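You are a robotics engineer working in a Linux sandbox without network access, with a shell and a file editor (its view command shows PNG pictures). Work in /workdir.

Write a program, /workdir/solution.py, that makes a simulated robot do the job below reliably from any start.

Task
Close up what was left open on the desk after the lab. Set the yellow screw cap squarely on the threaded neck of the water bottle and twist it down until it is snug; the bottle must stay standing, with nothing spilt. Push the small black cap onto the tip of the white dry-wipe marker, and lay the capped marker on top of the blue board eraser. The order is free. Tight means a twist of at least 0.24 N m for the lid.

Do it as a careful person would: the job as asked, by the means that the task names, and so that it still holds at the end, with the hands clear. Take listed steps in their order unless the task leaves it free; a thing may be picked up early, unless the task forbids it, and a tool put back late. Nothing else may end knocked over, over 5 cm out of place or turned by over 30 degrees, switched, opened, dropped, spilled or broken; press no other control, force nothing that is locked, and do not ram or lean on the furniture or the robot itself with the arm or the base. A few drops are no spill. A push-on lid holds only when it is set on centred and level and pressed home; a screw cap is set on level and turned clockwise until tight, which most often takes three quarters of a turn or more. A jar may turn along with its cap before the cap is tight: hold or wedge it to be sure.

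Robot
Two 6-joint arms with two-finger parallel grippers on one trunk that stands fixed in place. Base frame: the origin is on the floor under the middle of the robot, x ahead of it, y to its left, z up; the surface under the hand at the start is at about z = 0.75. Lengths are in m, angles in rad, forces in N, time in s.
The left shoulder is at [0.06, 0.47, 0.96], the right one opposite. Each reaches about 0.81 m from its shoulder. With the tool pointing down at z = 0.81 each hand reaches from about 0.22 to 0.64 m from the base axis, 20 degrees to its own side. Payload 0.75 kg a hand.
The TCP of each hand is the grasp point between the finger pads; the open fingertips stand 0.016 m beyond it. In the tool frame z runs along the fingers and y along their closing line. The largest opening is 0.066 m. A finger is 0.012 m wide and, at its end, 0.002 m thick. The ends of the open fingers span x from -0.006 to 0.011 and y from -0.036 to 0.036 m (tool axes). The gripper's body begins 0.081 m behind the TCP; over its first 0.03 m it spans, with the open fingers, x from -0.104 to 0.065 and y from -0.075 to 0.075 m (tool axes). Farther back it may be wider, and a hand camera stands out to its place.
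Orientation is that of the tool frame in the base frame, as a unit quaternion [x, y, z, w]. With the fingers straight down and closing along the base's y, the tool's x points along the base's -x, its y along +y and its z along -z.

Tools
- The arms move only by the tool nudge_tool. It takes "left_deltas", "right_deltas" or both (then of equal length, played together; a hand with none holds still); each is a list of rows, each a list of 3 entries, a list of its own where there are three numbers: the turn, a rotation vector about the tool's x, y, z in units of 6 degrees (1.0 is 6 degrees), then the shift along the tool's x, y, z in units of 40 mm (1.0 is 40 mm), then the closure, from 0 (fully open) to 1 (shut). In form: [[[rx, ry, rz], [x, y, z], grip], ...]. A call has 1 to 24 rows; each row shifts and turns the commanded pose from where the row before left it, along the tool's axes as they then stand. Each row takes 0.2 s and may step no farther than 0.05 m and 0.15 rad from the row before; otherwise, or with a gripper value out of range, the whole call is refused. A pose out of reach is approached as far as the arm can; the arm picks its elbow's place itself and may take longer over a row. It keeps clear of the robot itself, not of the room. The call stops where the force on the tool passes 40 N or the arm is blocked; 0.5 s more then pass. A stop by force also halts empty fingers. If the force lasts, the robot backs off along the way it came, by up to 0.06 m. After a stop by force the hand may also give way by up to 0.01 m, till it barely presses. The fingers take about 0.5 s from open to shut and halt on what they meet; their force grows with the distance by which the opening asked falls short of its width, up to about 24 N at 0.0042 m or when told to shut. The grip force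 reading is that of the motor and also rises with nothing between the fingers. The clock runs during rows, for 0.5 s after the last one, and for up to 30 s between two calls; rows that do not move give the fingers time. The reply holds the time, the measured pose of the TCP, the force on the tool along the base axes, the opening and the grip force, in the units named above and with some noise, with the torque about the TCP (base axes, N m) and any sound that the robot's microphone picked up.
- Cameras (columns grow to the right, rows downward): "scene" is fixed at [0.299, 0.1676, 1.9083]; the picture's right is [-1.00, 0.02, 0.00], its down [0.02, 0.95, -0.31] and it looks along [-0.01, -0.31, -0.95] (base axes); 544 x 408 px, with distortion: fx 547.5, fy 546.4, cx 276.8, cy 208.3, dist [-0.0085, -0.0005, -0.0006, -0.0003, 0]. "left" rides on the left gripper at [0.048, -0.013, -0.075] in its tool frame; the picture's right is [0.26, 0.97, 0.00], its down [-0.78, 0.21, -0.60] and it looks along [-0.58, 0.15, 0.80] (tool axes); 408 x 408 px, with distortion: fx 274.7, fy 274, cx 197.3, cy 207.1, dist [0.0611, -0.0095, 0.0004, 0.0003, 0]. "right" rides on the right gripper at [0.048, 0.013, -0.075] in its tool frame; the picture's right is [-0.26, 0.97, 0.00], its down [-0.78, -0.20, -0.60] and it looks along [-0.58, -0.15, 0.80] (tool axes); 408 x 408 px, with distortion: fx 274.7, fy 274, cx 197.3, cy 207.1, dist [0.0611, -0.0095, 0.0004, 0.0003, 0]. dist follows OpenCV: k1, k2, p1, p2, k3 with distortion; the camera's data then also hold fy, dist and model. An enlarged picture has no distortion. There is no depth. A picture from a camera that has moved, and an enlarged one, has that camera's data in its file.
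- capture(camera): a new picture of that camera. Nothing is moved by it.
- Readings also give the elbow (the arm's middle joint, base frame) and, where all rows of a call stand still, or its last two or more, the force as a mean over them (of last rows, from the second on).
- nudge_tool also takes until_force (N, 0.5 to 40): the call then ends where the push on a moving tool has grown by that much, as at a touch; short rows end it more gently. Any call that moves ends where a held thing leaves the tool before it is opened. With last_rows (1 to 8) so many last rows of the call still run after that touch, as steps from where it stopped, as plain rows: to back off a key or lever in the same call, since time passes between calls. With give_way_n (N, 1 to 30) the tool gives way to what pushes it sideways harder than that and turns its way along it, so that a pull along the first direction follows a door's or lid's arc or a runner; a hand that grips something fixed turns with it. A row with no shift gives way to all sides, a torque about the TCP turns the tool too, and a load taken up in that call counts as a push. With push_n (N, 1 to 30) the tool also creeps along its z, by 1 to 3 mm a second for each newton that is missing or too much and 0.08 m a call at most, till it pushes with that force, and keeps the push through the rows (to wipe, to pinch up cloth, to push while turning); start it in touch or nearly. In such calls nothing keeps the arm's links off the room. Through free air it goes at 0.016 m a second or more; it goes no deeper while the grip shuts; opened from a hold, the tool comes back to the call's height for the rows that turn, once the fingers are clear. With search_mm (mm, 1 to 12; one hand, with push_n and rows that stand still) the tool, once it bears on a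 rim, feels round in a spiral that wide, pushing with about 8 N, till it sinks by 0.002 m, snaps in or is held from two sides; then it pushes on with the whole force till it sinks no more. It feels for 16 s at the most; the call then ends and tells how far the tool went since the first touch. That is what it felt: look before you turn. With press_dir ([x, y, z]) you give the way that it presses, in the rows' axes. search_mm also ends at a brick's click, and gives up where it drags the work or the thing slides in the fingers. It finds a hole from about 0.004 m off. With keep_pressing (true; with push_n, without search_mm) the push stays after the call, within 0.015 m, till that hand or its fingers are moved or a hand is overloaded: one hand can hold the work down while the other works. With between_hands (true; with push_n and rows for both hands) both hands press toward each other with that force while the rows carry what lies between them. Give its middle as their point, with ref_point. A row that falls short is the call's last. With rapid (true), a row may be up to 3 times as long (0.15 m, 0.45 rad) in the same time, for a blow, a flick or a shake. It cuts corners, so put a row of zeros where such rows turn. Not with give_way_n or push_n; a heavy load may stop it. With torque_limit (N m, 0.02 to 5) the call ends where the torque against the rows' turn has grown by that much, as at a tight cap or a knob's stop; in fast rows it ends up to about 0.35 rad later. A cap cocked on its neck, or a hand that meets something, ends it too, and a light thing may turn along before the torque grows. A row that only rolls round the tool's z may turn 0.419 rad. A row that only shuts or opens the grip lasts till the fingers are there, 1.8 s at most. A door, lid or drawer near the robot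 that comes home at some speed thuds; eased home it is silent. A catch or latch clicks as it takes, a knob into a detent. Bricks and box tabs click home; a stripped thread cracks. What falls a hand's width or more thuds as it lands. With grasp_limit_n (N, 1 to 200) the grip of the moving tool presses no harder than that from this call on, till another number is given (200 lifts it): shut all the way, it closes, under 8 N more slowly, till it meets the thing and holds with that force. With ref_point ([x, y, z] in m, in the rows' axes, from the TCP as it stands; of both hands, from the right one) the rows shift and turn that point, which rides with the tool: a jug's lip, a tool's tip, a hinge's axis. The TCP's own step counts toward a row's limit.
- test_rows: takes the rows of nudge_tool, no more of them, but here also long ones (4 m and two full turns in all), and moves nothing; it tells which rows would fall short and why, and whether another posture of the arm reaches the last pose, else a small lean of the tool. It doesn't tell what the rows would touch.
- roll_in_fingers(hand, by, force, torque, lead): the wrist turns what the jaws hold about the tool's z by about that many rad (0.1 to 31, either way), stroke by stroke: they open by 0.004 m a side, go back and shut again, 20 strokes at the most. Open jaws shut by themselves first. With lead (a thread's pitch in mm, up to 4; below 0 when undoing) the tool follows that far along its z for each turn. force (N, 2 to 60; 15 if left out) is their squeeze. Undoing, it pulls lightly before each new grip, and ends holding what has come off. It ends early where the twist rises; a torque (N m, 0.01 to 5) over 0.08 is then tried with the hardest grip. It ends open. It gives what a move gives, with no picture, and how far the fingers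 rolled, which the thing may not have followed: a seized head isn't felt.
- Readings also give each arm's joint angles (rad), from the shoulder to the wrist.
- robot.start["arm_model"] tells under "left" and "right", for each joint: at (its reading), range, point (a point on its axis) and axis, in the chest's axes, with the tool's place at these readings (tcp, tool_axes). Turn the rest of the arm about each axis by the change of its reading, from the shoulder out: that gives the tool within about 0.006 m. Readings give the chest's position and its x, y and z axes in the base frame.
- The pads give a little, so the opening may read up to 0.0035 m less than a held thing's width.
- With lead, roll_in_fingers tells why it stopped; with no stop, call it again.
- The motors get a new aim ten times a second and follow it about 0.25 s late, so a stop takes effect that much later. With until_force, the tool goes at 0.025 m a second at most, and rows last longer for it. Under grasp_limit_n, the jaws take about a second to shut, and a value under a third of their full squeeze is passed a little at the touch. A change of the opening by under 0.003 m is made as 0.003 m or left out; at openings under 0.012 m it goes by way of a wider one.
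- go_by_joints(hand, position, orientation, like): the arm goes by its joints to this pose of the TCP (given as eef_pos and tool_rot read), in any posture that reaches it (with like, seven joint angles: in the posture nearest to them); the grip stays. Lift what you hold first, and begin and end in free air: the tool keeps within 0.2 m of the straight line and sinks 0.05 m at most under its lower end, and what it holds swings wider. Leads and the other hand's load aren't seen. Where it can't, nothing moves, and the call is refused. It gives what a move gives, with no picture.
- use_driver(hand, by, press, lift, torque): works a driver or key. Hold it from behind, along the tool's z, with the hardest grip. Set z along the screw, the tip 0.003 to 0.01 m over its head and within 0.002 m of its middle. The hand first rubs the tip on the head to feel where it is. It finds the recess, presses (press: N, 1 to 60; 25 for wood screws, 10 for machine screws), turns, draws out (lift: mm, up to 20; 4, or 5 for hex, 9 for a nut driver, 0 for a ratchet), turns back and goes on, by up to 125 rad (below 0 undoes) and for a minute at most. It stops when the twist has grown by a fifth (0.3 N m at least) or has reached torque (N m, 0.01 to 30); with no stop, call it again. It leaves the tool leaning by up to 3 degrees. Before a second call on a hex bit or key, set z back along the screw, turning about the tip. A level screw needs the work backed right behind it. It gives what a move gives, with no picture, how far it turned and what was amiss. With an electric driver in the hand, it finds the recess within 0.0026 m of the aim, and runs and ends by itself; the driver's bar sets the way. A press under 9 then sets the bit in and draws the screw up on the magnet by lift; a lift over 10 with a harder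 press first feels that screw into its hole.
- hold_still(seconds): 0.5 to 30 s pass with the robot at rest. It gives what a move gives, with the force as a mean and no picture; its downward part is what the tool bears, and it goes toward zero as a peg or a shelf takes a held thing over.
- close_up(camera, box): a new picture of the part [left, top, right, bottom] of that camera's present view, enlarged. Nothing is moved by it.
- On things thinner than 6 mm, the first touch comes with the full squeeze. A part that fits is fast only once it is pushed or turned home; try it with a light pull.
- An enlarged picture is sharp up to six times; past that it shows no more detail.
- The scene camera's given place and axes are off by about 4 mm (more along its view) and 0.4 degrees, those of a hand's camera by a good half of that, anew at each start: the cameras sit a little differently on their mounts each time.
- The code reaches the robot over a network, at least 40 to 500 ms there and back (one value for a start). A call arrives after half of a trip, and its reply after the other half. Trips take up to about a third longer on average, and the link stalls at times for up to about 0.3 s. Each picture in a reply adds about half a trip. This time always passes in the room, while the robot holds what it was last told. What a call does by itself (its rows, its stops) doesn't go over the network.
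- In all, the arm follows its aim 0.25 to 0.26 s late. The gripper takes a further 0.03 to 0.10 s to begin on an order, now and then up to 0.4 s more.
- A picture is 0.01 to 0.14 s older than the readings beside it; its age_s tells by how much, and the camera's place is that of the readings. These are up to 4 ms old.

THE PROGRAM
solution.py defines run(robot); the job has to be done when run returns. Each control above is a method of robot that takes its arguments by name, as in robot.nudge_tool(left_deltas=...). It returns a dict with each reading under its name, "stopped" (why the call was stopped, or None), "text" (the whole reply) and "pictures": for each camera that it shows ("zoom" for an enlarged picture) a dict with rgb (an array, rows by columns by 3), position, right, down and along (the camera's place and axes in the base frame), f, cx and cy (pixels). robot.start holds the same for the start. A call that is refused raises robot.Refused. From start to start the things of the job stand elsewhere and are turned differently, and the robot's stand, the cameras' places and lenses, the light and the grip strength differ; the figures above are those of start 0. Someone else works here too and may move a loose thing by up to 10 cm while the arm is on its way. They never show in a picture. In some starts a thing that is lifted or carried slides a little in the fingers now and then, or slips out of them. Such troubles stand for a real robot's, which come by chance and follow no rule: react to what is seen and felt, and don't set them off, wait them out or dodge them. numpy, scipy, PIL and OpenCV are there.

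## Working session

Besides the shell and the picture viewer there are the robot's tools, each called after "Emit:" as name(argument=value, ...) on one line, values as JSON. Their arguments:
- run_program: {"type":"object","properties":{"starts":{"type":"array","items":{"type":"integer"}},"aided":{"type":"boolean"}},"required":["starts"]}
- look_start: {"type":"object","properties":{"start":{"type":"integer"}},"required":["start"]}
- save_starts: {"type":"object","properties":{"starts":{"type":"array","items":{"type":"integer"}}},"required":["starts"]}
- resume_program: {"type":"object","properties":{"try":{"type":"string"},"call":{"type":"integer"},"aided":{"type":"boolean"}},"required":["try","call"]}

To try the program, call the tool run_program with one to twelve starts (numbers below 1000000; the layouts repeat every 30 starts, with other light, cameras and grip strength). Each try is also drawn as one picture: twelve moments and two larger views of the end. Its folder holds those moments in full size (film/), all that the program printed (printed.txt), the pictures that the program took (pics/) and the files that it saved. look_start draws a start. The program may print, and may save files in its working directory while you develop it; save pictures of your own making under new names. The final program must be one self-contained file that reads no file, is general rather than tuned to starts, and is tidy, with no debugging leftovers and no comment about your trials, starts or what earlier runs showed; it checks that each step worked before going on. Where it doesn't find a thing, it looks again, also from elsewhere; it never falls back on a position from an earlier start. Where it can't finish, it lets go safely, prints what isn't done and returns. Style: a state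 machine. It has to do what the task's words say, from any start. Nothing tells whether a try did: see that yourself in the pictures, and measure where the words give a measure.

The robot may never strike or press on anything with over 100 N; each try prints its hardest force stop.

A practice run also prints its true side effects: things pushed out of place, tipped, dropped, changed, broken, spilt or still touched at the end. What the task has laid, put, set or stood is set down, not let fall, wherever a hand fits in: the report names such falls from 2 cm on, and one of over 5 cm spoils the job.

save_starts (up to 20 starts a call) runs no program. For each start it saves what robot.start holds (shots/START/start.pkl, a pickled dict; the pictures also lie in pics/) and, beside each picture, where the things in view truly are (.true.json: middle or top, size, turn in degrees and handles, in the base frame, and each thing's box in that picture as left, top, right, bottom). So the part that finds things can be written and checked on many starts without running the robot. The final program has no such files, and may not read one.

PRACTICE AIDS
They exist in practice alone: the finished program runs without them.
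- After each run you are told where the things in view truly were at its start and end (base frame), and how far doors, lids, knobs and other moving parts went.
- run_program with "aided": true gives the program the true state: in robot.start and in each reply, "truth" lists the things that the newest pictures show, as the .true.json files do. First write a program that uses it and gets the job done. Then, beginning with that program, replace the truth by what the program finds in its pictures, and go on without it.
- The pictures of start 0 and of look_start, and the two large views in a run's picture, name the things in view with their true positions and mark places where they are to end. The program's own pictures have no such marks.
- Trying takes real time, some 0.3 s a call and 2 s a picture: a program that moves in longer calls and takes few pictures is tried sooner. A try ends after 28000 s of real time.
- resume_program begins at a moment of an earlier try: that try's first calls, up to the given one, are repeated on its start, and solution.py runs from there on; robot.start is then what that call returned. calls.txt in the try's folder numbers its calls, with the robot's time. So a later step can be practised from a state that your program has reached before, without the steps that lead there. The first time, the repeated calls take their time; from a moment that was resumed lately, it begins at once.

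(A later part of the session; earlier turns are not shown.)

```bash
cd /workdir; cat src/d_things.py
```

```text
# -------------------------------------------------------------------- things

def between(low, high):
    return lambda points, eye: (points[:, 2] >= low * MM - 1e-6) & (points[:, 2] <= high * MM + 1e-6)


def facing(points, eye):
    return points[:, :2] @ unit(eye[:2]) > -2 * MM


def box(x, y, low, high):
    return np.array([[a * x, b * y, z] for a in (-1, 1) for b in (-1, 1) for z in (low, high)]) * MM


class Shape:
    """A thing's bulk, as (radius, z) pairs in millimetres, and the parts whose outlines show.

    With `stretch` it is not round but drawn out along x by so much to either side.
    `core` holds points that always show in the thing's own colour.
    """

    def __init__(self, profile, parts, stretch=0, core=None):
        self.radii, self.heights = np.array(profile, float).T * MM
        self.parts, self.stretch = parts, stretch * MM
        self.radius, self.length = self.radii[0], self.heights[-1]
        levels = np.linspace(0, self.length, int(self.length / 0.012) + 2)
        self.points = np.vstack([ring(np.interp(z, self.heights, self.radii), z, 12) for z in levels])
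        self.core = np.outer(np.linspace(0.15, 0.8, 12) * self.length, UP) if core is None else core
        if stretch:
            self.points = box(stretch + profile[0][0], profile[0][0], 0, profile[-1][1])

    def gap(self, points):
        """The distance of points, in the thing's own frame, from its bulk; below 0 inside."""
        x, y, z = np.abs(points[:, 0]), np.abs(points[:, 1]), points[:, 2]
        across = np.maximum(x - self.stretch, y) if self.stretch else np.hypot(x, y)
        return corner_gap(across - np.interp(z, self.heights, self.radii), np.maximum(-z, z - self.length))


def corner_gap(a, b):
    return np.hypot(np.maximum(a, 0), np.maximum(b, 0)) + np.minimum(np.maximum(a, b), 0)


NECK_TOP, LID_SEAT = 0.213, 0.204
NIB_TOP, NOSE_TOP, CAP_SEAT = 0.123, 0.111, 0.1
LID_BODY, CAP_BODY = turned((15.7, 0), (15.35, 11.2), (14, 12.7)), turned((9.5, 0), (9.5, 34))
COLLAR = Outline(turned((15.4, 198.2), (16, 199.2), (15.4, 200.2)), yellow_edge, 0.12, facing)
BARREL = [Outline(turned((8, 0), (8.5, 3), (8.5, 21)), white_edge, 0.15, between(0, 20)),
          Outline(turned((8.7, 20), (8.7, 83)), white_edge, 0.15, between(21, 82)),
          Border(8.7, 83, -1, black_edge, 0.2)]
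NOSE = [Border(8.6, 92, 1, black_edge, 0.2), Outline(turned((8.5, 92), (8.5, 100)), white_edge, 0.15, between(93, 99)),
        Outline(turned((6, 101), (5.5, 113)), white_edge, 0.15, between(103, 112))]

LID = Shape([(15.7, 0), (15.7, 13)], [Outline(LID_BODY, yellow_edge, 0.12)])
CAP = Shape([(9.5, 0), (11, 8), (11, 34)], [Outline(CAP_BODY, black_edge, 0.12)])
BOTTLE = Shape([(32, 0), (32, 125), (27, 147), (14, 186), (16, 199), (14, 202), (14, 213)], [COLLAR],
               core=COLLAR.body)
CLOSED_BOTTLE = Shape([(32, 0), (32, 125), (27, 147), (14, 186), (16, 199), (16, 218)],
                      [Outline(LID_BODY + LID_SEAT * UP, yellow_edge, 0.12, between(208, 220)), COLLAR],
                      core=turned((8, 216)))
MARKER = Shape([(8.5, 0), (8.5, 99), (5.6, 101), (5.6, 113), (2.5, 123)], BARREL + NOSE)
CAPPED_MARKER = Shape([(8.5, 0), (8.5, 99), (11, 108), (11, 134)],
                      BARREL + NOSE[:1] + [Outline(CAP_BODY + CAP_SEAT * UP, black_edge, 0.12, between(103, 135))])
ERASER = Shape([(22.5, 0), (22.5, 28)],
               [Outline(np.vstack([box(54, 21.5, 0, 25), box(51, 19, 25, 28)]), black_edge, 0.15)],
               stretch=32.5, core=np.vstack([box(x, 13, 26, 26) for x in (15, 30, 45)]))


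class Thing:
    """A thing of the job; its pose has the origin in its foot and z along its axis."""

    def __init__(self, name, shape, colour, least_merit):
        self.name, self.shape, self.colour, self.least_merit = name, shape, colour, least_merit
        self.pose, self.alarms = None, 0

    def find(self, views, *shapes):
        """Takes the pose and the shape that match the views best; the pose is None if none does."""
        matches = [(self.least_merit, self.shape, None)]
        for shape in shapes or [self.shape]:
            for score, guess in guesses(shape, views) + [(0.6, self.pose)] * (self.pose is not None):
                fit = fit_resting(views, shape, guess, 5 * MM)
                matches.append((score * fit.agreed, shape, fit.pose))
        _, self.shape, self.pose = max(matches, key=lambda match: match[0])

    def gap(self, points):
        return self.shape.gap(self.pose.local(points))

    def share_in(self, view):
        """The share of its outline that a view shows."""
        edges = np.vstack([part.edges(view, self.pose)[0] for part in self.shape.parts])
        return view.shows(self.pose.place(edges)).mean()

    def bareness(self, view):
        """The share of the thing's place at which the view shows bare wood instead."""
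        points = self.pose.place(self.shape.core)
        colours = view.colours(points)
        return np.mean(view.shows(points) & is_wood(colours[None])[0] & (self.colour(colours, view.wood) < 0.2))

    def is_gone(self, view):
        return self.bareness(view) > (0.4 if self.shape is ERASER else 0.97)

    @property
    def middle(self):
        return self.pose.place(UP * self.shape.length / 2)

    @property
    def upright(self):
        return self.pose.axis[2] > 0.9

    @property
    def lies(self):
        return abs(self.pose.axis[2]) < 0.9


def without(view, things):
    """The view, with these things marked as hiding what lies behind them."""
    view = copy.copy(view)
    for thing in things:
        view.hide(thing.pose.place(thing.shape.points), 2)
    return view


def standing(spot, angle=0.0):
    return Pose([spot[0], spot[1], DESK_Z], rot_z(angle))


def lying(shape, spot, angle, level=DESK_Z):
    """The pose on its side, with the middle over `spot` and the axis toward `angle`."""
    middle = np.array([spot[0], spot[1], level + shape.radius])
    return Pose(middle - heading(angle) * shape.length / 2, frame(heading(angle), UP))


def reversed_pose(shape, pose):
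    """The pose that fills the same place with the ends changed over."""
    return pose @ Pose(UP * shape.length, rot_y(np.pi))


def fit_resting(views, shape, guess, search):
    """Fits a thing that may have been shifted and turned on what it rests on."""
    middle = guess.place(UP * shape.length / 2)
    round_top = abs(guess.axis[2]) > 0.9 and not shape.stretch

    def pose_of(x):
        return Pose(middle + [x[0], x[1], 0], rot_z(x[2])) @ Pose(guess.p - middle, guess.R)

    return fit_outline(views, shape.parts, pose_of, np.array([search, search, 1e-4 if round_top else 0.1]), search)


# ------------------------------------------------------------ finding things

def is_yellow(rgb, wood):
    r, g, b = channels(rgb)
    return ((g - (r + b) / 2 - 2 * np.maximum(g - r, 0)) / (r + 20) - 0.025) / 0.06


def is_blue(rgb, wood):
    return (-redness(rgb) - 0.08) / 0.08


def is_black(rgb, wood):
    return (0.55 - channels(rgb).max(0) / wood[0]) / 0.15


def is_white(rgb, wood):
    return (whiteness(rgb) - whiteness(wood) - 0.25) / 0.2


class Grid:
    """A grid over the part of the desk that the right hand works on."""

    CELL, ORIGIN, SIZE = 2 * MM, np.array([0.14, -0.56]), (290, 360)
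    TO_METRES = np.array([[CELL, 0, ORIGIN[0]], [0, CELL, ORIGIN[1]], [0, 0, 1]])

    @classmethod
    def votes(cls, views, colour, z):
        """For each cell at this height, the share of the views that see the colour there."""
        total, weight = 0.0, 0.2
        for view in views:
            layers = np.dstack([np.clip(colour(view.rgb, view.wood), 0, 1) * ~view.hidden, ~view.hidden])
            seen = cv2.warpPerspective(layers.astype(np.float32), view.homography(z) @ cls.TO_METRES, cls.SIZE,
                                       flags=cv2.INTER_LINEAR | cv2.WARP_INVERSE_MAP)
            total, weight = total + seen[..., 0], weight + seen[..., 1]
        return total / weight

    @classmethod
    def read(cls, values, points):
        cells = np.round((np.atleast_2d(points)[:, :2] - cls.ORIGIN) / cls.CELL).astype(int)
        column, row = np.clip(cells, 0, np.array(cls.SIZE) - 1).T
        return values[row, column]

    @classmethod
    def points(cls, z):
        """The cells' middles, row by row."""
        x, y = np.meshgrid(np.arange(cls.SIZE[0]), np.arange(cls.SIZE[1]))
        return np.stack([x.ravel(), y.ravel(), np.zeros(x.size)], -1) * cls.CELL + np.r_[cls.ORIGIN, z]

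    @classmethod
    def peaks(cls, votes, length, width, hole=0, count=3):
        """The best places and angles for a patch of this size (mm); round if it has no length."""
        span = int(max(length, width) / 2 * MM / cls.CELL) + 8
        x, y = np.meshgrid(*[np.arange(-span, span + 1) * cls.CELL / MM] * 2)
        angles = np.arange(0, np.pi, np.pi / 24) if length else [0.0]
        scores = []
        for a in angles:
            u, v = np.abs(x * np.cos(a) + y * np.sin(a)), np.abs(y * np.cos(a) - x * np.sin(a))
            out = np.maximum(u - length / 2, v - width / 2) if length else np.hypot(x, y) - width / 2
            inside, around = (out < 0) & (np.hypot(x, y) >= hole / 2), (out > 4) & (out < 11)
            scores.append(cv2.filter2D(votes, -1, inside / inside.sum() - around / around.sum()))
        best, which = np.max(scores, 0), np.argmax(scores, 0)
        for _ in range(count):
            row, column = np.unravel_index(best.argmax(), best.shape)
            if best[row, column] < 0.15:
                return
            yield best[row, column], cls.ORIGIN + cls.CELL * np.array([column, row]), angles[which[row, column]]
            cv2.circle(best, (int(column), int(row)), span, 0, -1)


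def coverage(views, colour, points):
    """The share of the points' images that have the colour."""
    shares = [np.clip(colour(view.colours(points), view.wood), 0, 1)[view.shows(points)] for view in views]
    return np.concatenate(shares).sum() / max(1, sum(map(len, shares)))


def darkness(views, marker, z):
    """How much darker than its barrel a marker's side looks at this place along its axis."""
    contrasts = []
    for view in views:
        side = 8 * MM * unit(flat(marker.local(view.pose.p)))
        spot = marker.place([rot_z(a) @ side + (z + d) * UP for a in (-0.5, 0, 0.5) for d in (-MM, 0, MM)])
        barrel = marker.place(np.outer(np.linspace(0.01, 0.078, 12), UP) + side)
        if view.shows(spot).all():
            bright = np.max(lightness(view.colours(barrel))[view.shows(barrel)], initial=lightness(view.wood))
            contrasts.append(bright - np.median(lightness(view.colours(spot))))
    return np.mean(contrasts) if contrasts else 0.0


def shows_band(view, marker):
    return view.shows(marker.place(turned((8.7, 76), (8.7, 99)))).all()


def band_contrast(views, marker):
    """How well a marker's black band, with white to both sides, is where this pose has it."""
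    band, *beside = (darkness(views, marker, z) for z in (0.0875, 0.079, 0.096))
    return band - max(beside)


def guesses(shape, views):
    """Poses at which the views show the colour of a thing with this shape in its size, each with a score."""
    length, width = shape.length / MM, 2 * shape.radius / MM

    def peaks(colour, height, *patch):
        return Grid.peaks(Grid.votes(views, colour, DESK_Z + height * MM), *patch)

    def upright(*sought):
        return [(score, standing(spot, angle)) for score, spot, angle in peaks(*sought)]

    if shape is ERASER:
        return upright(is_blue, 22, 106, 43)
    if shape is BOTTLE:
        return upright(is_yellow, 199, 0, 33, 25)
    if shape is CLOSED_BOTTLE:
        return upright(is_yellow, 211, 0, 32)
    if shape in (LID, CAP):
        colour = is_yellow if shape is LID else is_black
        return upright(colour, length / 2, 0, width) + [
            (score, lying(shape, spot, angle)) for score, spot, angle in peaks(colour, width / 2, length, width)]
    found = upright(is_white, 100, 0, width) if shape is MARKER else upright(is_black, 122, 0, 19)
    for level in (DESK_Z, DESK_Z + ERASER.length):
        for score, spot, angle in peaks(is_white, (level - DESK_Z) / MM + width / 2, 83, width):
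            for way in (angle, angle + np.pi):
                pose = lying(shape, spot + heading(way)[:2] * (shape.length / 2 - 0.0415), way, level)
                band = max(band_contrast(views, pose.moved(slip * MM * pose.axis)) for slip in (-4, -2, 0, 2, 4))
                found.append((score * np.clip(0.3 + band, 0.2, 1), pose))
    return found


def end_on(shape, pose, eye):
    """How squarely an eye looks at a thing's top (1) or at its foot (-1)."""
    return unit(pose.local(eye) - UP * shape.length / 2)[2]


def by_mouth(view, shape, pose):
    """The cap's pose with its foot at the mouth, which shows as a dark hollow within a brighter rim."""
    squareness, radius = end_on(shape, pose, view.pose.p), shape.radius / MM
    z = shape.length / MM * (squareness > 0)
    inside, rim = (pose.place(turned(*[(r, z) for r in radii]))
                   for radii in (np.linspace(0.3, 1, 3) * (radius - 4.7), [radius - 1.5]))
    if abs(squareness) < 0.4 or view.shows(inside).mean() < 0.7:
        return pose
    inside, rim = (np.log(view.colours(points)[view.shows(points), 1] + 5) for points in (inside, rim))
    hollow = np.median(rim) + np.median(inside) - 2 * np.percentile(inside, 5) > 0.5
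    return reversed_pose(shape, pose) if hollow == (squareness > 0) else pose


def clip_direction(view, cap):
    """The direction in which the clip's end, which looks like the cap's top, stands out from an upright cap."""
    top, inner, outer = (np.log(view.colours(cap.place(turned(circle))) + 15)
                         for circle in ((6, 34), (10.4, 32.5), (11, 32.5)))
    unlike = sum(np.linalg.norm(colours - np.median(top, 0), axis=1) for colours in (inner, outer))
    unlike = unlike + np.roll(unlike, 1) + np.roll(unlike, -1)
    return cap.R @ ring(1, 0)[np.argmin(unlike)]
```

```bash
cd /workdir; awk '/== shift_bottle call 188/,/== survey call 287/' runs/032_start45/out.txt | cut -c1-220 | head -120
```

```text
== shift_bottle call 188 t 238.9 real 290
      look 195 right True [1.25 0.76 0.65] [ 0.08 -0.13  0.05]
      fit 196 fit_resting [-0.11  0.09  0.  ] [0. 0. 0.] 1.00 0.99
      look 199 right True [ 0.55 -0.09  0.3 ] [-0.03  0.03  0.02]
      fit 200 fit_resting [ 0.21 -0.12  0.  ] [0. 0. 0.] 1.00 0.93
      settle True in 2 203 err [-0.19 -0.01 -0.67] [ 0.09  0.07 -0.02] F [2.7, -0.5, 6.6] T [-0.1, 0.31, 0.05] w 0.0456
      grip 204 0.0267 33.3
      fit 205 fit_in_hand [-1.05  0.1   0.  ] [ 0. -0.  0.] 0.53 0.67
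      in hand True moved [0.67 0.81 0.  ] [-0. -0. -0.] middle [ 308.06 -332.86  856.5 ] tilt 0.1 az -45
      truth bottle [0.31, -0.337, 0.857] yaw -135.0 tilt 0 [0.75, 0.963] 
      fit 207 fit_in_hand [-0.04  0.    4.27] [-0. -0. -0.] 0.49 0.38
      fit 207 fit_in_hand [0. 0. 0.] [0. 0. 0.] 0.00 0.00
      fit 207 fit_in_hand [0. 0. 0.] [0. 0. 0.] 0.00 0.00
      fit 207 fit_in_hand [0. 0. 0.] [0. 0. 0.] 0.00 0.00
      in hand False moved [0. 0. 0.] [0. 0. 0.] middle [ 307.98 -333.26  867.6 ] tilt 0.5 az -147
      truth bottle [0.314, -0.335, 0.857] yaw -135.0 tilt 1 [0.75, 0.964] 
      fit 208 fit_in_hand [-0.06  0.02  4.45] [-0. -0. -0.] 0.49 0.36
      fit 208 fit_in_hand [0. 0. 0.] [0. 0. 0.] 0.00 0.00
      fit 208 fit_in_hand [0. 0. 0.] [0. 0. 0.] 0.00 0.00
      fit 208 fit_in_hand [0. 0. 0.] [0. 0. 0.] 0.00 0.00
      in hand False moved [0. 0. 0.] [0. 0. 0.] middle [ 307.98 -333.26  867.6 ] tilt 0.5 az -147
      truth bottle [0.314, -0.335, 0.857] yaw -135.0 tilt 1 [0.75, 0.964] 
shift_bottle: the bottle slides in the fingers
== recover call 208 t 263.7 real 316
      look 210 right True [0.11 0.33 0.29] [ 0.08 -0.01 -0.04]
      fit 211 fit_in_hand [-0.04  0.02  4.61] [-0. -0. -0.] 0.45 0.34
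      fit 211 fit_in_hand [0. 0. 0.] [0. 0. 0.] 0.00 0.00
      fit 211 fit_in_hand [0. 0. 0.] [0. 0. 0.] 0.00 0.00
      fit 211 fit_in_hand [0. 0. 0.] [0. 0. 0.] 0.00 0.00
      in hand False moved [0. 0. 0.] [0. 0. 0.] middle [ 309.45 -331.93  867.93] tilt 0.4 az -125
      truth bottle [0.315, -0.334, 0.857] yaw -135.0 tilt 1 [0.749, 0.965] 
      hover False in 12 223 err [ 3.01  1.7  10.8 ] [ 0.93 -1.95  0.17] F [3.8, 1.3, 19.7] T [-0.04, 0.41, 0.02] w 0.0251
      ! 227 None ["right hand out of reach, approached as far as the arm can: row 1 (row 1: the arm can't take that pose from this posture; short by 0.0 m and 0.052 rad)"]
recover: the right arm was stopped: out of reach
== recover call 227 t 289.1 real 349
== survey call 227 t 289.1 real 349
      look 232 right True [ 0.76  0.05 -0.43] [ 0.08 -0.08  0.08]
      look 234 right True [0.07 0.47 0.32] [ 0.03 -0.15 -0.04]
      look 236 right True [ 0.26  0.06 -0.56] [ 0.03 -0.08  0.02]
      look 238 right True [ 0.78 -0.3  -0.2 ] [0.12 0.04 0.11]
      platform 0.18131084788565383
      found bottle [ 312.85 -333.24  856.5 ] tilt 0.0 az 0
      found eraser [ 429.96 -211.41  764.  ] tilt 0.0 az 0
      found screw cap [ 240.24 -307.77  756.5 ] tilt 0.0 az 0
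      found marker [ 415.24 -215.07  786.5 ] tilt 90.0 az -160
      found marker cap None
      look 240 right True [ 0.38 -0.01  0.38] [-0.09  0.28  0.07]
      fit 241 fit_resting [ 0.58 -0.06  0.  ] [0. 0. 0.] 1.00 0.95
== shift_bottle call 241 t 318.7 real 384
      look 247 right True [1.06 0.48 0.17] [ 0.09 -0.07  0.02]
      fit 248 fit_resting [-0.36 -0.03  0.  ] [0. 0. 0.] 1.00 0.97
      look 251 right True [0.21 0.07 0.21] [ 0.01  0.04 -0.03]
      fit 252 fit_resting [0.22 0.12 0.  ] [0. 0. 0.] 1.00 0.91
      settle True in 4 257 err [ 0.04  0.21 -0.53] [0.03 0.47 0.15] F [-5.2, -3.1, -0.5] T [-0.08, 0.33, -0.02] w 0.0456
      grip 258 0.0267 32.7
      fit 259 fit_in_hand [-0.3   0.78  0.  ] [ 0. -0.  0.] 0.52 0.77
      in hand True moved [-0.34  0.76  0.  ] [-0. -0. -0.] middle [ 311.93 -331.88  856.5 ] tilt 0.2 az -45
      truth bottle [0.314, -0.337, 0.857] yaw -135.0 tilt 0 [0.75, 0.963] 
      fit 261 fit_in_hand [ 0.02 -0.02  0.88] [0. 0. 0.] 0.51 0.73
      in hand True moved [-0.02 -0.03 -0.88] [-0. -0.  0.] middle [ 313.37 -330.9   857.45] tilt 1.5 az -145
      truth bottle [0.314, -0.337, 0.857] yaw -135.0 tilt 0 [0.75, 0.963] 
      fit 262 fit_in_hand [ 0.03  0.02 -0.14] [0. 0. 0.] 0.51 0.77
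      in hand True moved [-0.03 -0.01  0.14] [-0.  0. -0.] middle [ 313.4  -330.88  857.31] tilt 1.5 az -145
      truth bottle [0.314, -0.337, 0.857] yaw -135.0 tilt 0 [0.75, 0.963] 
      fit 264 fit_in_hand [-0.14  0.07  2.38] [-0. -0. -0.] 0.48 0.85
      in hand True moved [-0.06  0.1  -2.38] [0. 0. 0.] middle [ 316.64 -320.98  860.18] tilt 3.0 az -156
      truth bottle [0.314, -0.331, 0.858] yaw -135.0 tilt 3 [0.749, 0.966] 
      fit 266 fit_in_hand [-0.12  0.09  1.11] [-0. -0. -0.] 0.48 0.40
      fit 266 fit_in_hand [-0.42 -0.02  6.72] [-0. -0. -0.] 0.47 0.56
      fit 266 fit_in_hand [0. 0. 0.] [0. 0. 0.] 0.00 0.00
      fit 266 fit_in_hand [0. 0. 0.] [0. 0. 0.] 0.00 0.00
      in hand False moved [0. 0. 0.] [0. 0. 0.] middle [ 313.96 -311.11  860.27] tilt 3.5 az -153
      truth bottle [0.313, -0.326, 0.858] yaw -134.0 tilt 6 [0.748, 0.969] 
shift_bottle: the bottle slides in the fingers
== recover call 266 t 345.8 real 414
      look 268 right True [-0.13  0.19  0.34] [-0.03 -0.01  0.05]
      fit 269 fit_in_hand [-0.15  0.05  2.71] [-0. -0. -0.] 0.46 0.36
      fit 269 fit_in_hand [-0.32 -0.02  8.13] [-0. -0. -0.] 0.46 0.46
      fit 269 fit_in_hand [0. 0. 0.] [0. 0. 0.] 0.00 0.00
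      fit 269 fit_in_hand [0. 0. 0.] [0. 0. 0.] 0.00 0.00
      in hand False moved [0. 0. 0.] [0. 0. 0.] middle [ 322.72 -305.83  860.14] tilt 2.4 az -152
      truth bottle [0.319, -0.323, 0.859] yaw -134.0 tilt 8 [0.747, 0.97] 
      hover False in 12 281 err [ 2.25 -0.01  1.98] [ 1.71 -3.45  0.2 ] F [-8.7, -8.3, 10.9] T [-0.07, -0.5, -0.01] w 0.0273
      truth bottle [0.319, -0.332, 0.857] yaw -134.0 tilt 1 [0.75, 0.964] 
      believed [ 333.42 -302.62  856.5 ]
== survey call 287 t 372.5 real 452
```

View /workdir/runs/032_start45/film.png

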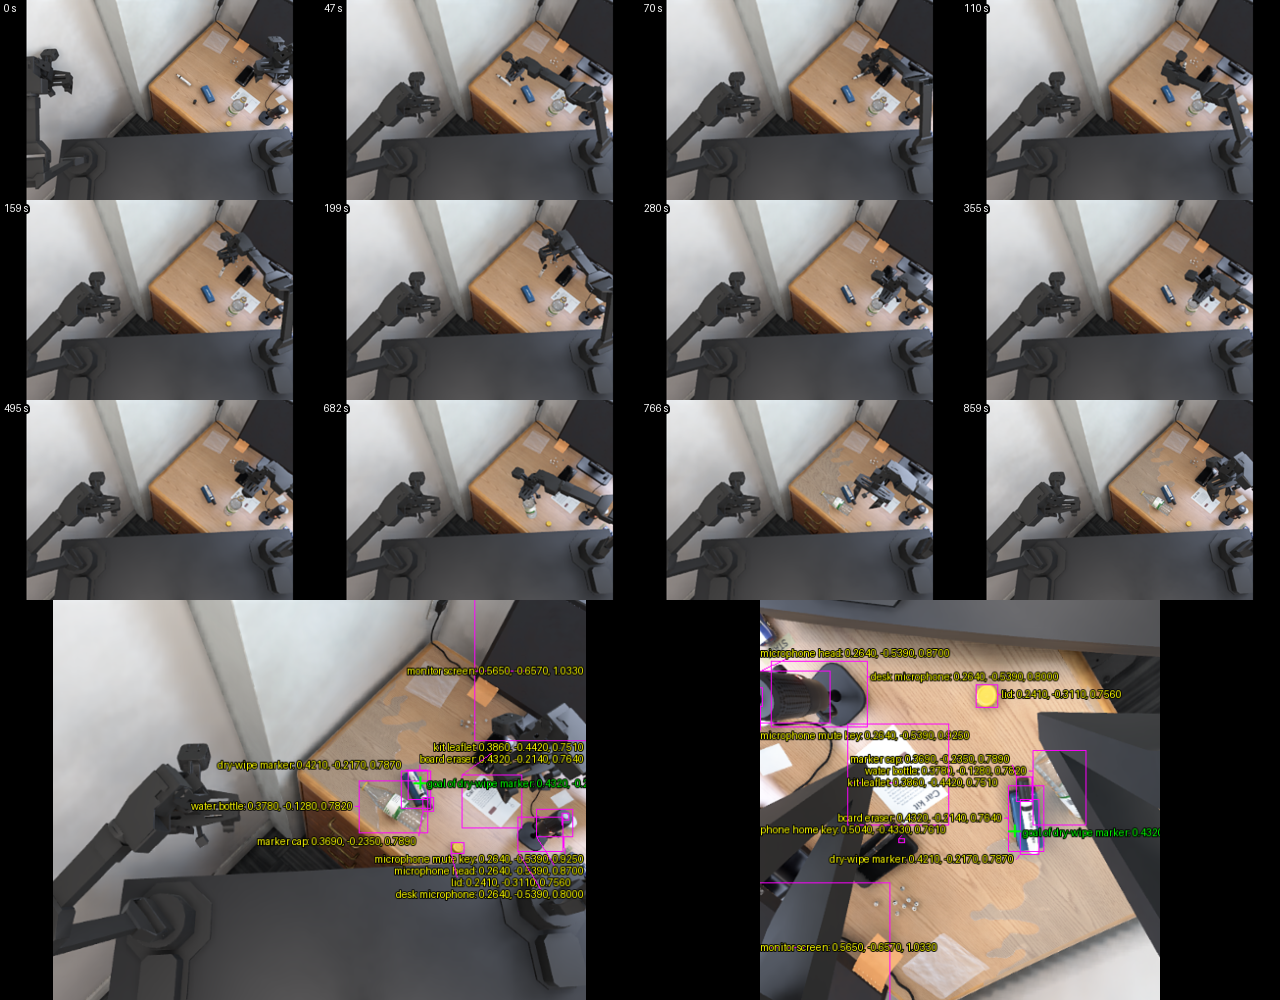

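```bash
cd /workdir; awk '/== shift_bottle call 299/,/== survey call 562/' runs/032_start45/out.txt | grep -v "0.00 0.00" | grep -v "found\|platform\|  look " | cut -c1-200 | head -220
```

```text
== shift_bottle call 299 t 398.8 real 485
      fit 306 fit_resting [0.34 0.35 0.  ] [0. 0. 0.] 1.00 0.96
      fit 310 fit_resting [0.05 0.04 0.  ] [0. 0. 0.] 1.00 0.86
      settle True in 9 320 err [1.02 0.08 0.25] [-0.16  0.38  0.12] F [2.2, -0.4, 1.4] T [0.14, -0.23, -0.04] w 0.0459
      grip 321 0.026 33.1
      fit 322 fit_in_hand [-0.2   0.68 -0.  ] [ 0. -0. -0.] 0.54 0.75
      in hand True moved [-0.16  0.69  0.  ] [-0. -0.  0.] middle [ 318.2  -327.91  856.5 ] tilt 0.1 az 120
      truth bottle [0.32, -0.332, 0.857] yaw -134.0 tilt 0 [0.75, 0.963] 
      fit 324 fit_in_hand [0.03 0.02 0.42] [ 0.  0. -0.] 0.54 0.73
      in hand True moved [-0.04 -0.   -0.42] [-0.  0.  0.] middle [ 319.62 -327.2   857.02] tilt 0.9 az -160
      truth bottle [0.32, -0.332, 0.856] yaw -134.0 tilt 0 [0.75, 0.963] 
      fit 325 fit_in_hand [ 0.04  0.02 -0.06] [0. 0. 0.] 0.54 0.79
      in hand True moved [-0.04 -0.    0.06] [-0.  0. -0.] middle [ 319.65 -327.19  856.96] tilt 0.9 az -160
      truth bottle [0.32, -0.332, 0.857] yaw -134.0 tilt 0 [0.75, 0.963] 
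      fit 327 fit_in_hand [-0.03  0.12  0.87] [-0. -0. -0.] 0.51 0.73
      in hand True moved [-0.06  0.11 -0.87] [0. 0. 0.] middle [ 319.37 -317.77  858.24] tilt 2.1 az -158
      truth bottle [0.319, -0.327, 0.857] yaw -132.0 tilt 2 [0.749, 0.966] 
      fit 329 fit_in_hand [-0.05  0.21  0.3 ] [-0. -0. -0.] 0.51 0.83
      in hand True moved [-0.09  0.19 -0.3 ] [0. 0. 0.] middle [ 318.09 -308.82  858.96] tilt 2.6 az -163
      truth bottle [0.318, -0.321, 0.858] yaw -130.0 tilt 4 [0.748, 0.967] 
      fit 331 fit_in_hand [-0.1   0.01  3.39] [-0. -0. -0.] 0.50 0.19
      fit 331 fit_in_hand [-0.2  -0.02  7.76] [-0. -0. -0.] 0.50 0.24
      in hand False moved [0. 0. 0.] [0. 0. 0.] middle [ 313.22 -296.31  854.99] tilt 1.9 az -159
      truth bottle [0.315, -0.313, 0.859] yaw -129.0 tilt 8 [0.747, 0.97] 
shift_bottle: the bottle slides in the fingers
== recover call 331 t 432.0 real 521
      fit 334 fit_in_hand [-0.08  0.05  3.46] [-0. -0. -0.] 0.48 0.27
      in hand False moved [0. 0. 0.] [0. 0. 0.] middle [ 317.55 -296.45  855.42] tilt 1.3 az -165
      truth bottle [0.318, -0.312, 0.859] yaw -129.0 tilt 8 [0.747, 0.97] 
      hover False in 12 346 err [ 3.54 -0.59 -0.83] [ 1.12 -3.21  0.49] F [0.0, -4.2, 9.3] T [-0.56, -0.78, 0.16] w 0.0273
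      truth bottle [0.313, -0.325, 0.857] yaw -130.0 tilt 3 [0.749, 0.966] 
      believed [ 328.32 -293.93  856.5 ]
== survey call 350 t 456.5 real 552
      fit 362 fit_resting [ 0.73 -0.4   0.  ] [ 0.  0. -0.] 1.00 0.95
== shift_bottle call 362 t 483.4 real 583
      fit 369 fit_resting [-0.24 -0.28  0.  ] [0. 0. 0.] 1.00 0.97
      fit 373 fit_resting [0.16 0.14 0.  ] [0. 0. 0.] 1.00 0.90
      settle True in 4 378 err [ 0.16 -0.23 -0.3 ] [-0.25  0.23 -0.04] F [-11.4, -6.4, -3.2] T [0.01, -0.25, 0.04] w 0.0459
      grip 379 0.0267 33.0
      fit 380 fit_in_hand [-0.74  0.24  0.  ] [ 0. -0. -0.] 0.54 0.73
      in hand True moved [0.35 0.69 0.  ] [-0. -0.  0.] middle [ 316.6  -321.97  856.5 ] tilt 0.0 az -45
      truth bottle [0.319, -0.326, 0.857] yaw -130.0 tilt 0 [0.75, 0.963] 
      fit 382 fit_in_hand [0.03 0.   0.38] [ 0.  0. -0.] 0.53 0.80
      in hand True moved [-0.03 -0.02 -0.38] [-0. -0.  0.] middle [ 317.48 -320.89  856.82] tilt 0.9 az -142
      truth bottle [0.318, -0.326, 0.857] yaw -130.0 tilt 0 [0.75, 0.963] 
      fit 383 fit_in_hand [ 0.03  0.01 -0.09] [ 0.  0. -0.] 0.53 0.80
      in hand True moved [-0.03 -0.01  0.09] [-0.  0.  0.] middle [ 317.51 -320.87  856.74] tilt 0.9 az -142
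      truth bottle [0.318, -0.326, 0.857] yaw -130.0 tilt 0 [0.75, 0.963] 
      fit 385 fit_in_hand [-0.11  0.1   1.96] [-0. -0. -0.] 0.51 0.77
      in hand True moved [-0.06  0.11 -1.96] [0. 0. 0.] middle [ 317.98 -310.07  859.25] tilt 2.3 az -159
      truth bottle [0.318, -0.32, 0.858] yaw -129.0 tilt 3 [0.749, 0.966] 
      fit 387 fit_in_hand [-0.11  0.09  1.27] [-0. -0. -0.] 0.50 0.40
      fit 387 fit_in_hand [-0.33  0.02  6.76] [-0. -0. -0.] 0.49 0.52
      in hand False moved [0. 0. 0.] [0. 0. 0.] middle [ 316.88 -299.34  859.12] tilt 2.7 az -158
      truth bottle [0.317, -0.314, 0.858] yaw -127.0 tilt 6 [0.748, 0.969] 
shift_bottle: the bottle slides in the fingers
== recover call 387 t 510.4 real 611
      fit 390 fit_in_hand [-0.1   0.06  1.79] [-0. -0. -0.] 0.48 0.40
      fit 390 fit_in_hand [-0.21 -0.01  7.11] [-0. -0. -0.] 0.48 0.43
      in hand False moved [0. 0. 0.] [0. 0. 0.] middle [ 322.24 -295.92  859.47] tilt 1.9 az -146
      truth bottle [0.321, -0.312, 0.859] yaw -126.0 tilt 7 [0.747, 0.97] 
      hover True in 4 394 err [-0.59  0.16  7.85] [ 0.93 -1.36 -0.02] F [-7.4, -4.7, -10.0] T [-0.1, 0.19, 0.04] w 0.0267
      truth bottle [0.319, -0.321, 0.856] yaw -126.0 tilt 0 [0.75, 0.963] 
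      believed [ 327.62 -293.11  856.5 ]
== survey call 400 t 525.0 real 629
      fit 412 fit_resting [ 0.68 -0.29  0.  ] [ 0.  0. -0.] 1.00 0.95
== shift_bottle call 412 t 551.4 real 657
      fit 419 fit_resting [0.01 0.01 0.  ] [ 0.  0. -0.] 1.00 0.95
      fit 423 fit_resting [0.18 0.09 0.  ] [0. 0. 0.] 1.00 0.93
      settle True in 5 429 err [ 0.31  0.13 -0.21] [-0.24  0.29  0.07] F [-7.9, -4.6, -5.3] T [0.25, -0.22, -0.06] w 0.0456
      grip 430 0.0264 32.9
      fit 431 fit_in_hand [-0.4   0.47 -0.  ] [ 0. -0.  0.] 0.54 0.78
      in hand True moved [-0.05  0.62  0.  ] [-0. -0. -0.] middle [ 317.36 -316.58  856.5 ] tilt 0.0 az 135
      truth bottle [0.319, -0.321, 0.857] yaw -126.0 tilt 0 [0.75, 0.963] 
      fit 433 fit_in_hand [0.02 0.03 0.28] [-0.  0. -0.] 0.53 0.85
      in hand True moved [-0.04  0.01 -0.28] [-0.  0.  0.] middle [ 318.47 -315.35  856.93] tilt 1.0 az -145
      truth bottle [0.319, -0.32, 0.857] yaw -126.0 tilt 0 [0.75, 0.963] 
      fit 434 fit_in_hand [ 0.03  0.02 -0.06] [ 0.  0. -0.] 0.53 0.89
      in hand True moved [-0.03 -0.    0.06] [-0.  0.  0.] middle [ 318.5  -315.33  856.87] tilt 1.0 az -145
      truth bottle [0.319, -0.32, 0.857] yaw -126.0 tilt 0 [0.75, 0.963] 
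      fit 436 fit_in_hand [-0.13  0.12  2.17] [-0. -0. -0.] 0.50 0.79
      in hand True moved [-0.07  0.14 -2.17] [0. 0. 0.] middle [ 320.33 -304.65  859.69] tilt 2.5 az -158
      truth bottle [0.319, -0.314, 0.858] yaw -124.0 tilt 3 [0.749, 0.966] 
      fit 438 fit_in_hand [-0.11  0.07  1.3 ] [-0. -0. -0.] 0.49 0.39
      fit 438 fit_in_hand [-0.34 -0.02  6.89] [-0. -0. -0.] 0.49 0.43
      in hand False moved [0. 0. 0.] [0. 0. 0.] middle [ 318.29 -294.5   859.44] tilt 2.8 az -156
      truth bottle [0.319, -0.308, 0.858] yaw -122.0 tilt 6 [0.748, 0.969] 
shift_bottle: the bottle slides in the fingers
== recover call 438 t 579.3 real 684
      fit 441 fit_in_hand [-0.11  0.05  2.14] [-0. -0. -0.] 0.48 0.35
      fit 441 fit_in_hand [-0.26 -0.04  7.53] [-0. -0. -0.] 0.48 0.38
      in hand False moved [0. 0. 0.] [0. 0. 0.] middle [ 324.77 -290.29  859.59] tilt 2.1 az -147
      truth bottle [0.323, -0.306, 0.859] yaw -121.0 tilt 7 [0.748, 0.969] 
      hover False in 12 453 err [ 1.56 -0.05  0.06] [ 1.77 -2.97 -0.03] F [-4.6, -4.6, 11.0] T [-0.02, -0.47, -0.02] w 0.0264
      truth bottle [0.328, -0.304, 0.857] yaw -118.0 tilt 0 [0.75, 0.963] 
      believed [ 332.65 -288.2   856.5 ]
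== survey call 459 t 605.3 real 714
      fit 471 fit_resting [0.55 0.02 0.  ] [0. 0. 0.] 1.00 1.00
== shift_bottle call 471 t 631.0 real 742
      fit 476 fit_resting [ 0.04 -0.06  0.  ] [0. 0. 0.] 1.00 0.97
      fit 480 fit_resting [0.18 0.36 0.  ] [0. 0. 0.] 1.00 0.94
      settle True in 5 486 err [0.19 0.27 0.29] [ 0.05 -0.06 -0.23] F [-0.2, -0.9, -9.4] T [0.12, -0.32, 0.07] w 0.0459
      grip 487 0.026 33.0
      fit 488 fit_in_hand [-0.43  0.45  0.  ] [ 0. -0. -0.] 0.56 0.81
      in hand True moved [-0.01  0.62  0.  ] [-0. -0.  0.] middle [ 326.63 -299.46  856.5 ] tilt 0.0 az -45
      truth bottle [0.329, -0.304, 0.857] yaw -118.0 tilt 0 [0.75, 0.963] 
      fit 490 fit_in_hand [ 0.04 -0.    0.2 ] [ 0.  0. -0.] 0.56 0.89
      in hand True moved [-0.03 -0.03 -0.2 ] [-0. -0.  0.] middle [ 327.94 -298.68  856.46] tilt 1.0 az -147
      truth bottle [0.329, -0.304, 0.857] yaw -118.0 tilt 0 [0.75, 0.963] 
      fit 491 fit_in_hand [ 0.04 -0.01 -0.08] [ 0.  0. -0.] 0.55 0.90
      in hand True moved [-0.02 -0.03  0.08] [-0. -0.  0.] middle [ 327.99 -298.69  856.38] tilt 1.0 az -147
      truth bottle [0.329, -0.304, 0.857] yaw -118.0 tilt 0 [0.75, 0.963] 
      fit 493 fit_in_hand [-0.13  0.18  1.57] [-0. -0. -0.] 0.54 0.75
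      in hand True moved [-0.09  0.2  -1.57] [0. 0. 0.] middle [ 323.17 -287.46  857.85] tilt 2.0 az -156
      truth bottle [0.325, -0.297, 0.858] yaw -119.0 tilt 4 [0.749, 0.967] 
      fit 495 fit_in_hand [-0.05  0.17 -0.07] [-0. -0. -0.] 0.53 0.77
      in hand True moved [-0.08  0.15  0.07] [0. 0. 0.] middle [ 319.19 -281.21  857.7 ] tilt 2.0 az -159
      truth bottle [0.321, -0.292, 0.858] yaw -118.0 tilt 4 [0.748, 0.967] 
      fit 497 fit_in_hand [-0.04  0.16 -0.05] [-0. -0. -0.] 0.51 0.83
      in hand True moved [-0.08  0.14  0.05] [0. 0. 0.] middle [ 313.34 -269.89  857.66] tilt 2.1 az -159
      truth bottle [0.316, -0.282, 0.858] yaw -118.0 tilt 5 [0.748, 0.968] 
      fit 499 fit_in_hand [-0.03  0.13 -0.1 ] [-0. -0. -0.] 0.51 0.98
      in hand True moved [-0.07  0.12  0.1 ] [0. 0. 0.] middle [ 305.39 -258.51  857.54] tilt 1.8 az -149
      truth bottle [0.308, -0.27, 0.858] yaw -118.0 tilt 4 [0.748, 0.968] 
      fit 501 fit_in_hand [-0.01  0.08 -0.02] [-0. -0. -0.] 0.51 0.95
      in hand True moved [-0.05  0.06  0.02] [0. 0. 0.] middle [ 299.6  -248.32  857.37] tilt 1.8 az -155
      truth bottle [0.302, -0.26, 0.858] yaw -118.0 tilt 5 [0.748, 0.968] 
      fit 503 fit_in_hand [0.   0.04 0.01] [-0. -0.  0.] 0.51 0.97
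      in hand True moved [-0.03  0.02 -0.01] [ 0.  0. -0.] middle [ 292.81 -238.86  857.45] tilt 1.8 az -151
      truth bottle [0.295, -0.251, 0.858] yaw -118.0 tilt 5 [0.748, 0.968] 
      fit 505 fit_in_hand [ 0.01  0.02 -0.02] [-0.  0. -0.] 0.51 0.95
      in hand True moved [-0.02  0.01  0.02] [0. 0. 0.] middle [ 287.92 -228.06  857.41] tilt 1.6 az -153
      truth bottle [0.29, -0.24, 0.858] yaw -118.0 tilt 5 [0.748, 0.968] 
      fit 507 fit_in_hand [ 0.02  0.01 -0.07] [0. 0. 0.] 0.51 0.92
      in hand True moved [-0.02 -0.01  0.07] [-0.  0. -0.] middle [ 281.88 -218.81  857.45] tilt 1.4 az -154
      truth bottle [0.284, -0.231, 0.858] yaw -117.0 tilt 5 [0.748, 0.968] 
      fit 509 fit_in_hand [-0.06  0.1   1.61] [-0. -0. -0.] 0.49 1.00
      in hand True moved [-0.06  0.1  -1.61] [0. 0. 0.] middle [ 289.16 -211.61  859.14] tilt 1.2 az -157
      truth bottle [0.288, -0.226, 0.858] yaw -117.0 tilt 6 [0.748, 0.969] 
      fit 511 fit_in_hand [-0.15  0.16  2.47] [-0. -0. -0.] 0.46 1.00
      in hand True moved [-0.09  0.2  -2.47] [0. 0. 0.] middle [ 297.94 -202.99  861.53] tilt 1.6 az -150
      truth bottle [0.293, -0.222, 0.859] yaw -117.0 tilt 9 [0.748, 0.97] 
      fit 513 fit_in_hand [-0.17  0.15  2.57] [-0. -0. -0.] 0.43 0.94
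      in hand True moved [-0.08  0.21 -2.57] [0. 0. 0.] middle [ 306.63 -194.61  863.32] tilt 1.9 az -148
      truth bottle [0.298, -0.217, 0.859] yaw -117.0 tilt 13 [0.748, 0.97] 
      fit 515 fit_in_hand [-0.16  0.09  2.74] [-0. -0. -0.] 0.41 0.65
      in hand True moved [-0.06  0.16 -2.75] [0. 0. 0.] middle [ 315.45 -185.96  864.66] tilt 2.1 az -146
      truth bottle [0.303, -0.212, 0.859] yaw -117.0 tilt 16 [0.747, 0.971] 
      fit 517 fit_in_hand [-0.16  0.09  2.53] [-0. -0. -0.] 0.40 0.60
      in hand True moved [-0.06  0.16 -2.53] [0. 0. 0.] middle [ 324.21 -177.42  864.89] tilt 2.2 az -146
      truth bottle [0.308, -0.207, 0.858] yaw -117.0 tilt 20 [0.746, 0.97] 
      fit 519 fit_in_hand [-0.13  0.07  2.3 ] [-0. -0. -0.] 0.39 0.53
      in hand True moved [-0.05  0.13 -2.3 ] [0. 0. 0.] middle [ 332.29 -169.39  864.59] tilt 2.2 az -143
      truth bottle [0.313, -0.203, 0.857] yaw -117.0 tilt 23 [0.744, 0.969] 
      fit 521 fit_in_hand [-0.11  0.04  2.12] [-0. -0. -0.] 0.38 0.38
      fit 521 fit_in_hand [ 0.14  0.1  -4.62] [0. 0. 0.] 0.62 0.09
      in hand False moved [0. 0. 0.] [0. 0. 0.] middle [ 340.25 -161.52  861.18] tilt 2.1 az -142
      truth bottle [0.317, -0.198, 0.856] yaw -117.0 tilt 27 [0.744, 0.967] 
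shift_bottle: the bottle slides in the fingers
== recover call 521 t 671.2 real 801
      fit 524 fit_in_hand [-0.11  0.01  3.17] [-0. -0. -0.] 0.38 0.40
      in hand False moved [0. 0. 0.] [0. 0. 0.] middle [ 344.14 -158.43  859.48] tilt 1.7 az -137
      truth bottle [0.32, -0.196, 0.855] yaw -116.0 tilt 29 [0.743, 0.966] 
      hover False in 12 536 err [2.47 4.34 6.23] [ 2.62 -2.84  0.45] F [-3.0, -4.1, 6.5] T [0.2, -0.33, 0.04] w 0.0264
      truth bottle [0.378, -0.128, 0.782] yaw -41.0 tilt 90 [0.745, 0.819] 
      believed [ 354.18 -147.02  856.5 ]
== survey call 542 t 699.6 real 841
      fit 562 fit_resting [0.71 0.16 0.  ] [ 0.  0. -0.] 1.00 0.95
== recover call 562 t 747.5 real 925
== survey call 562 t 747.5 real 925
```

```bash
cd /workdir/dev; cat lg.py; python lg.py 032_start45 202 212; python lg.py 032_start45 256 268;  python lg.py 032_start45 486 521
```

```text
import sys,pickle,glob,numpy as np
np.set_printoptions(precision=1,suppress=True,linewidth=200)
run,lo,hi=sys.argv[1],int(sys.argv[2]),int(sys.argv[3]); side=sys.argv[4] if len(sys.argv)>4 else 'right'
L=pickle.load(open(glob.glob(f'/workdir/runs/{run}*/log.pkl')[0],'rb'))
for i in range(lo,min(hi+1,len(L))):
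    n,k,r=L[i]
    rows=k.get(side+'_deltas')
    if n=='nudge_tool': print(i,n,'t',r['time'],len(rows) if rows else '-', np.array(r[side+'_eef_pos'])*1e3,'F',r[side+'_force'],'w',r[side+'_width'],r[side+'_finger_force'],r['stopped'] or '',r.get('heard',''))
    else:
        p=list(r['pictures'].values())[0]; print(i,n,k,'t',r.get('time'),'age',p.get('age_s'),np.array(p['position'])*1e3)
202 nudge_tool t 259.7 2 [ 312.  -331.8  956.9] F [0.3, 1.3, 8.0] w 0.0456 0.1  
203 nudge_tool t 260.8 2 [ 311.  -332.1  954.6] F [2.7, -0.5, 6.6] w 0.0456 0.1  
204 nudge_tool t 262.3 3 [ 310.8 -332.1  954.4] F [-1.6, -2.2, 6.3] w 0.0267 33.3  
205 close_up {'camera': 'right', 'box': [114, 94, 270, 249]} t None age 0.043 [ 268.3 -359.7 1028. ]
206 nudge_tool t 263.7 2 [ 309.8 -332.8  965.7] F [1.0, 0.4, -10.5] w 0.0276 0.5  
207 close_up {'camera': 'right', 'box': [116, 91, 272, 247]} t None age 0.044 [ 266.8 -361.2 1039. ]
208 close_up {'camera': 'right', 'box': [116, 91, 272, 247]} t None age 0.04 [ 266.8 -361.1 1039. ]
209 nudge_tool t 265.4 2 [ 311.5 -332.   965.7] F [-9.7, -7.4, 0.0] w 0.0254 32.9  
210 close_up {'camera': 'right', 'box': [0, 0, 408, 408]} t None age 0.027 [ 268.7 -360.1 1038.9]
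211 close_up {'camera': 'right', 'box': [116, 91, 272, 247]} t None age 0.016 [ 268.8 -360.  1038.9]
212 nudge_tool t 267.4 3 [ 316.7 -329.2  965.8] F [6.8, 4.8, 21.7] w 0.0251 32.8  
256 nudge_tool t 338.8 2 [ 313.7 -332.1  954.4] F [-10.6, -4.4, -2.6] w 0.0456 0.0  
257 nudge_tool t 339.9 2 [ 314.4 -332.   954.5] F [-5.2, -3.1, -0.5] w 0.0456 0.0  
258 nudge_tool t 341.3 3 [ 314.5 -331.5  954.6] F [-2.5, 0.0, 1.0] w 0.0267 32.7  
259 close_up {'camera': 'right', 'box': [114, 91, 269, 246]} t None age 0.039 [ 272.2 -359.  1028.7]
260 nudge_tool t 342.7 2 [ 313.7 -331.7  954.9] F [11.8, 7.0, 5.8] w 0.0267 33.3  
261 close_up {'camera': 'right', 'box': [116, 91, 272, 247]} t None age 0.027 [ 269.9 -360.2 1027.5]
262 close_up {'camera': 'right', 'box': [115, 92, 272, 249]} t None age 0.026 [ 269.9 -360.2 1027.5]
263 nudge_tool t 344.4 2 [ 314.3 -322.4  955.5] F [3.3, -1.4, 16.2] w 0.0267 32.9  
264 close_up {'camera': 'right', 'box': [116, 92, 272, 249]} t None age 0.047 [ 268.8 -352.1 1026.8]
265 nudge_tool t 345.8 2 [ 310.8 -312.9  955.7] F [-7.2, -10.0, 10.6] w 0.027 33.0  
266 close_up {'camera': 'right', 'box': [114, 94, 274, 254]} t None age 0.015 [ 265.9 -343.8 1026.3]
267 nudge_tool t 347.4 3 [ 321.5 -307.   955. ] F [-10.8, -5.5, 8.1] w 0.027 33.4  
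268 close_up {'camera': 'right', 'box': [0, 0, 408, 408]} t None age 0.042 [ 277.6 -337.6 1027.1]
486 nudge_tool t 647.5 2 [ 328.7 -298.5  955.5] F [-0.2, -0.9, -9.4] w 0.0459 0.2  
487 nudge_tool t 649.0 3 [ 329.2 -298.5  956.2] F [-0.1, -0.5, -4.1] w 0.026 33.0  
488 close_up {'camera': 'right', 'box': [114, 89, 269, 243]} t None age 0.037 [ 286.1 -326.3 1029.6]
489 nudge_tool t 650.4 2 [ 329.  -298.6  956.1] F [14.5, 8.3, 1.4] w 0.026 32.5  
490 close_up {'camera': 'right', 'box': [116, 89, 270, 243]} t None age 0.038 [ 285.1 -326.7 1028.8]
491 close_up {'camera': 'right', 'box': [116, 89, 271, 243]} t None age 0.018 [ 285.1 -326.7 1028.8]
492 nudge_tool t 652.0 2 [ 322.4 -287.9  956.2] F [12.8, 7.8, 2.7] w 0.027 0.0  
493 close_up {'camera': 'right', 'box': [116, 89, 270, 243]} t None age 0.039 [ 277.2 -316.7 1027.9]
494 nudge_tool t 653.4 2 [ 318.2 -281.4  956.1] F [-6.8, -11.1, 5.7] w 0.0264 32.9  
495 close_up {'camera': 'right', 'box': [115, 90, 272, 247]} t None age 0.039 [ 273.3 -310.6 1027.9]
496 nudge_tool t 654.8 2 [ 312.1 -270.1  956.1] F [-7.9, -10.9, 2.3] w 0.0264 33.3  
497 close_up {'camera': 'right', 'box': [116, 90, 272, 247]} t None age 0.04 [ 267.5 -299.5 1027.8]
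498 nudge_tool t 656.2 2 [ 304.6 -259.1  956.2] F [-5.8, -8.0, 1.3] w 0.0264 33.5  
499 close_up {'camera': 'right', 'box': [117, 90, 273, 247]} t None age 0.018 [ 260.5 -289.  1028.1]
500 nudge_tool t 657.5 2 [ 298.5 -248.5  956.1] F [-8.1, -12.3, 0.3] w 0.0264 33.2  
501 close_up {'camera': 'right', 'box': [117, 90, 273, 247]} t None age 0.019 [ 254.6 -278.1 1028.3]
502 nudge_tool t 658.9 2 [ 291.7 -239.   956.2] F [-7.3, -12.4, 0.0] w 0.0264 33.1  
503 close_up {'camera': 'right', 'box': [117, 91, 273, 247]} t None age 0.043 [ 248.4 -269.1 1028.2]
504 nudge_tool t 660.3 2 [ 287.  -227.8  956.1] F [-7.2, -11.7, 0.3] w 0.0264 33.2  
505 close_up {'camera': 'right', 'box': [117, 91, 273, 247]} t None age 0.044 [ 243.3 -258.  1028.6]
506 nudge_tool t 661.6 2 [ 281.  -218.3  956.3] F [-6.8, -13.1, -0.7] w 0.0264 33.3  
507 close_up {'camera': 'right', 'box': [117, 91, 273, 247]} t None age 0.035 [ 238.1 -248.3 1028.8]
508 nudge_tool t 663.0 2 [ 288.6 -211.   956.3] F [-5.9, -8.1, 2.0] w 0.0264 33.3  
509 close_up {'camera': 'right', 'box': [118, 91, 273, 247]} t None age 0.025 [ 246.1 -240.8 1029.2]
510 nudge_tool t 664.4 2 [ 297.2 -203.2  956.3] F [-8.5, -12.2, 2.9] w 0.0264 33.2  
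511 close_up {'camera': 'right', 'box': [117, 92, 275, 250]} t None age 0.016 [ 254.1 -233.5 1028.5]
512 nudge_tool t 665.7 2 [ 305.8 -195.4  955.5] F [-8.3, -11.3, 3.9] w 0.0264 33.0  
513 close_up {'camera': 'right', 'box': [116, 94, 277, 256]} t None age 0.017 [ 262.3 -226.  1027.8]
514 nudge_tool t 667.1 2 [ 314.6 -187.1  954.1] F [-7.7, -10.2, 2.5] w 0.0264 33.1  
515 close_up {'camera': 'right', 'box': [114, 96, 280, 262]} t None age 0.018 [ 271.4 -218.  1025.9]
516 nudge_tool t 668.5 2 [ 323.5 -178.9  951.8] F [-8.6, -10.8, 3.5] w 0.0264 33.4  
517 close_up {'camera': 'right', 'box': [113, 99, 283, 269]} t None age 0.019 [ 279.7 -209.8 1023.7]
518 nudge_tool t 669.8 2 [ 331.9 -171.   949.2] F [-7.3, -9.9, 2.4] w 0.0264 33.3  
519 close_up {'camera': 'right', 'box': [111, 101, 285, 275]} t None age 0.02 [ 288.4 -201.4 1020.8]
520 nudge_tool t 671.2 2 [ 340.1 -163.2  945.8] F [-9.5, -12.4, 1.2] w 0.0264 33.2  
521 close_up {'camera': 'right', 'box': [110, 104, 288, 281]} t None age 0.021 [ 296.6 -194.1 1017.8]
```

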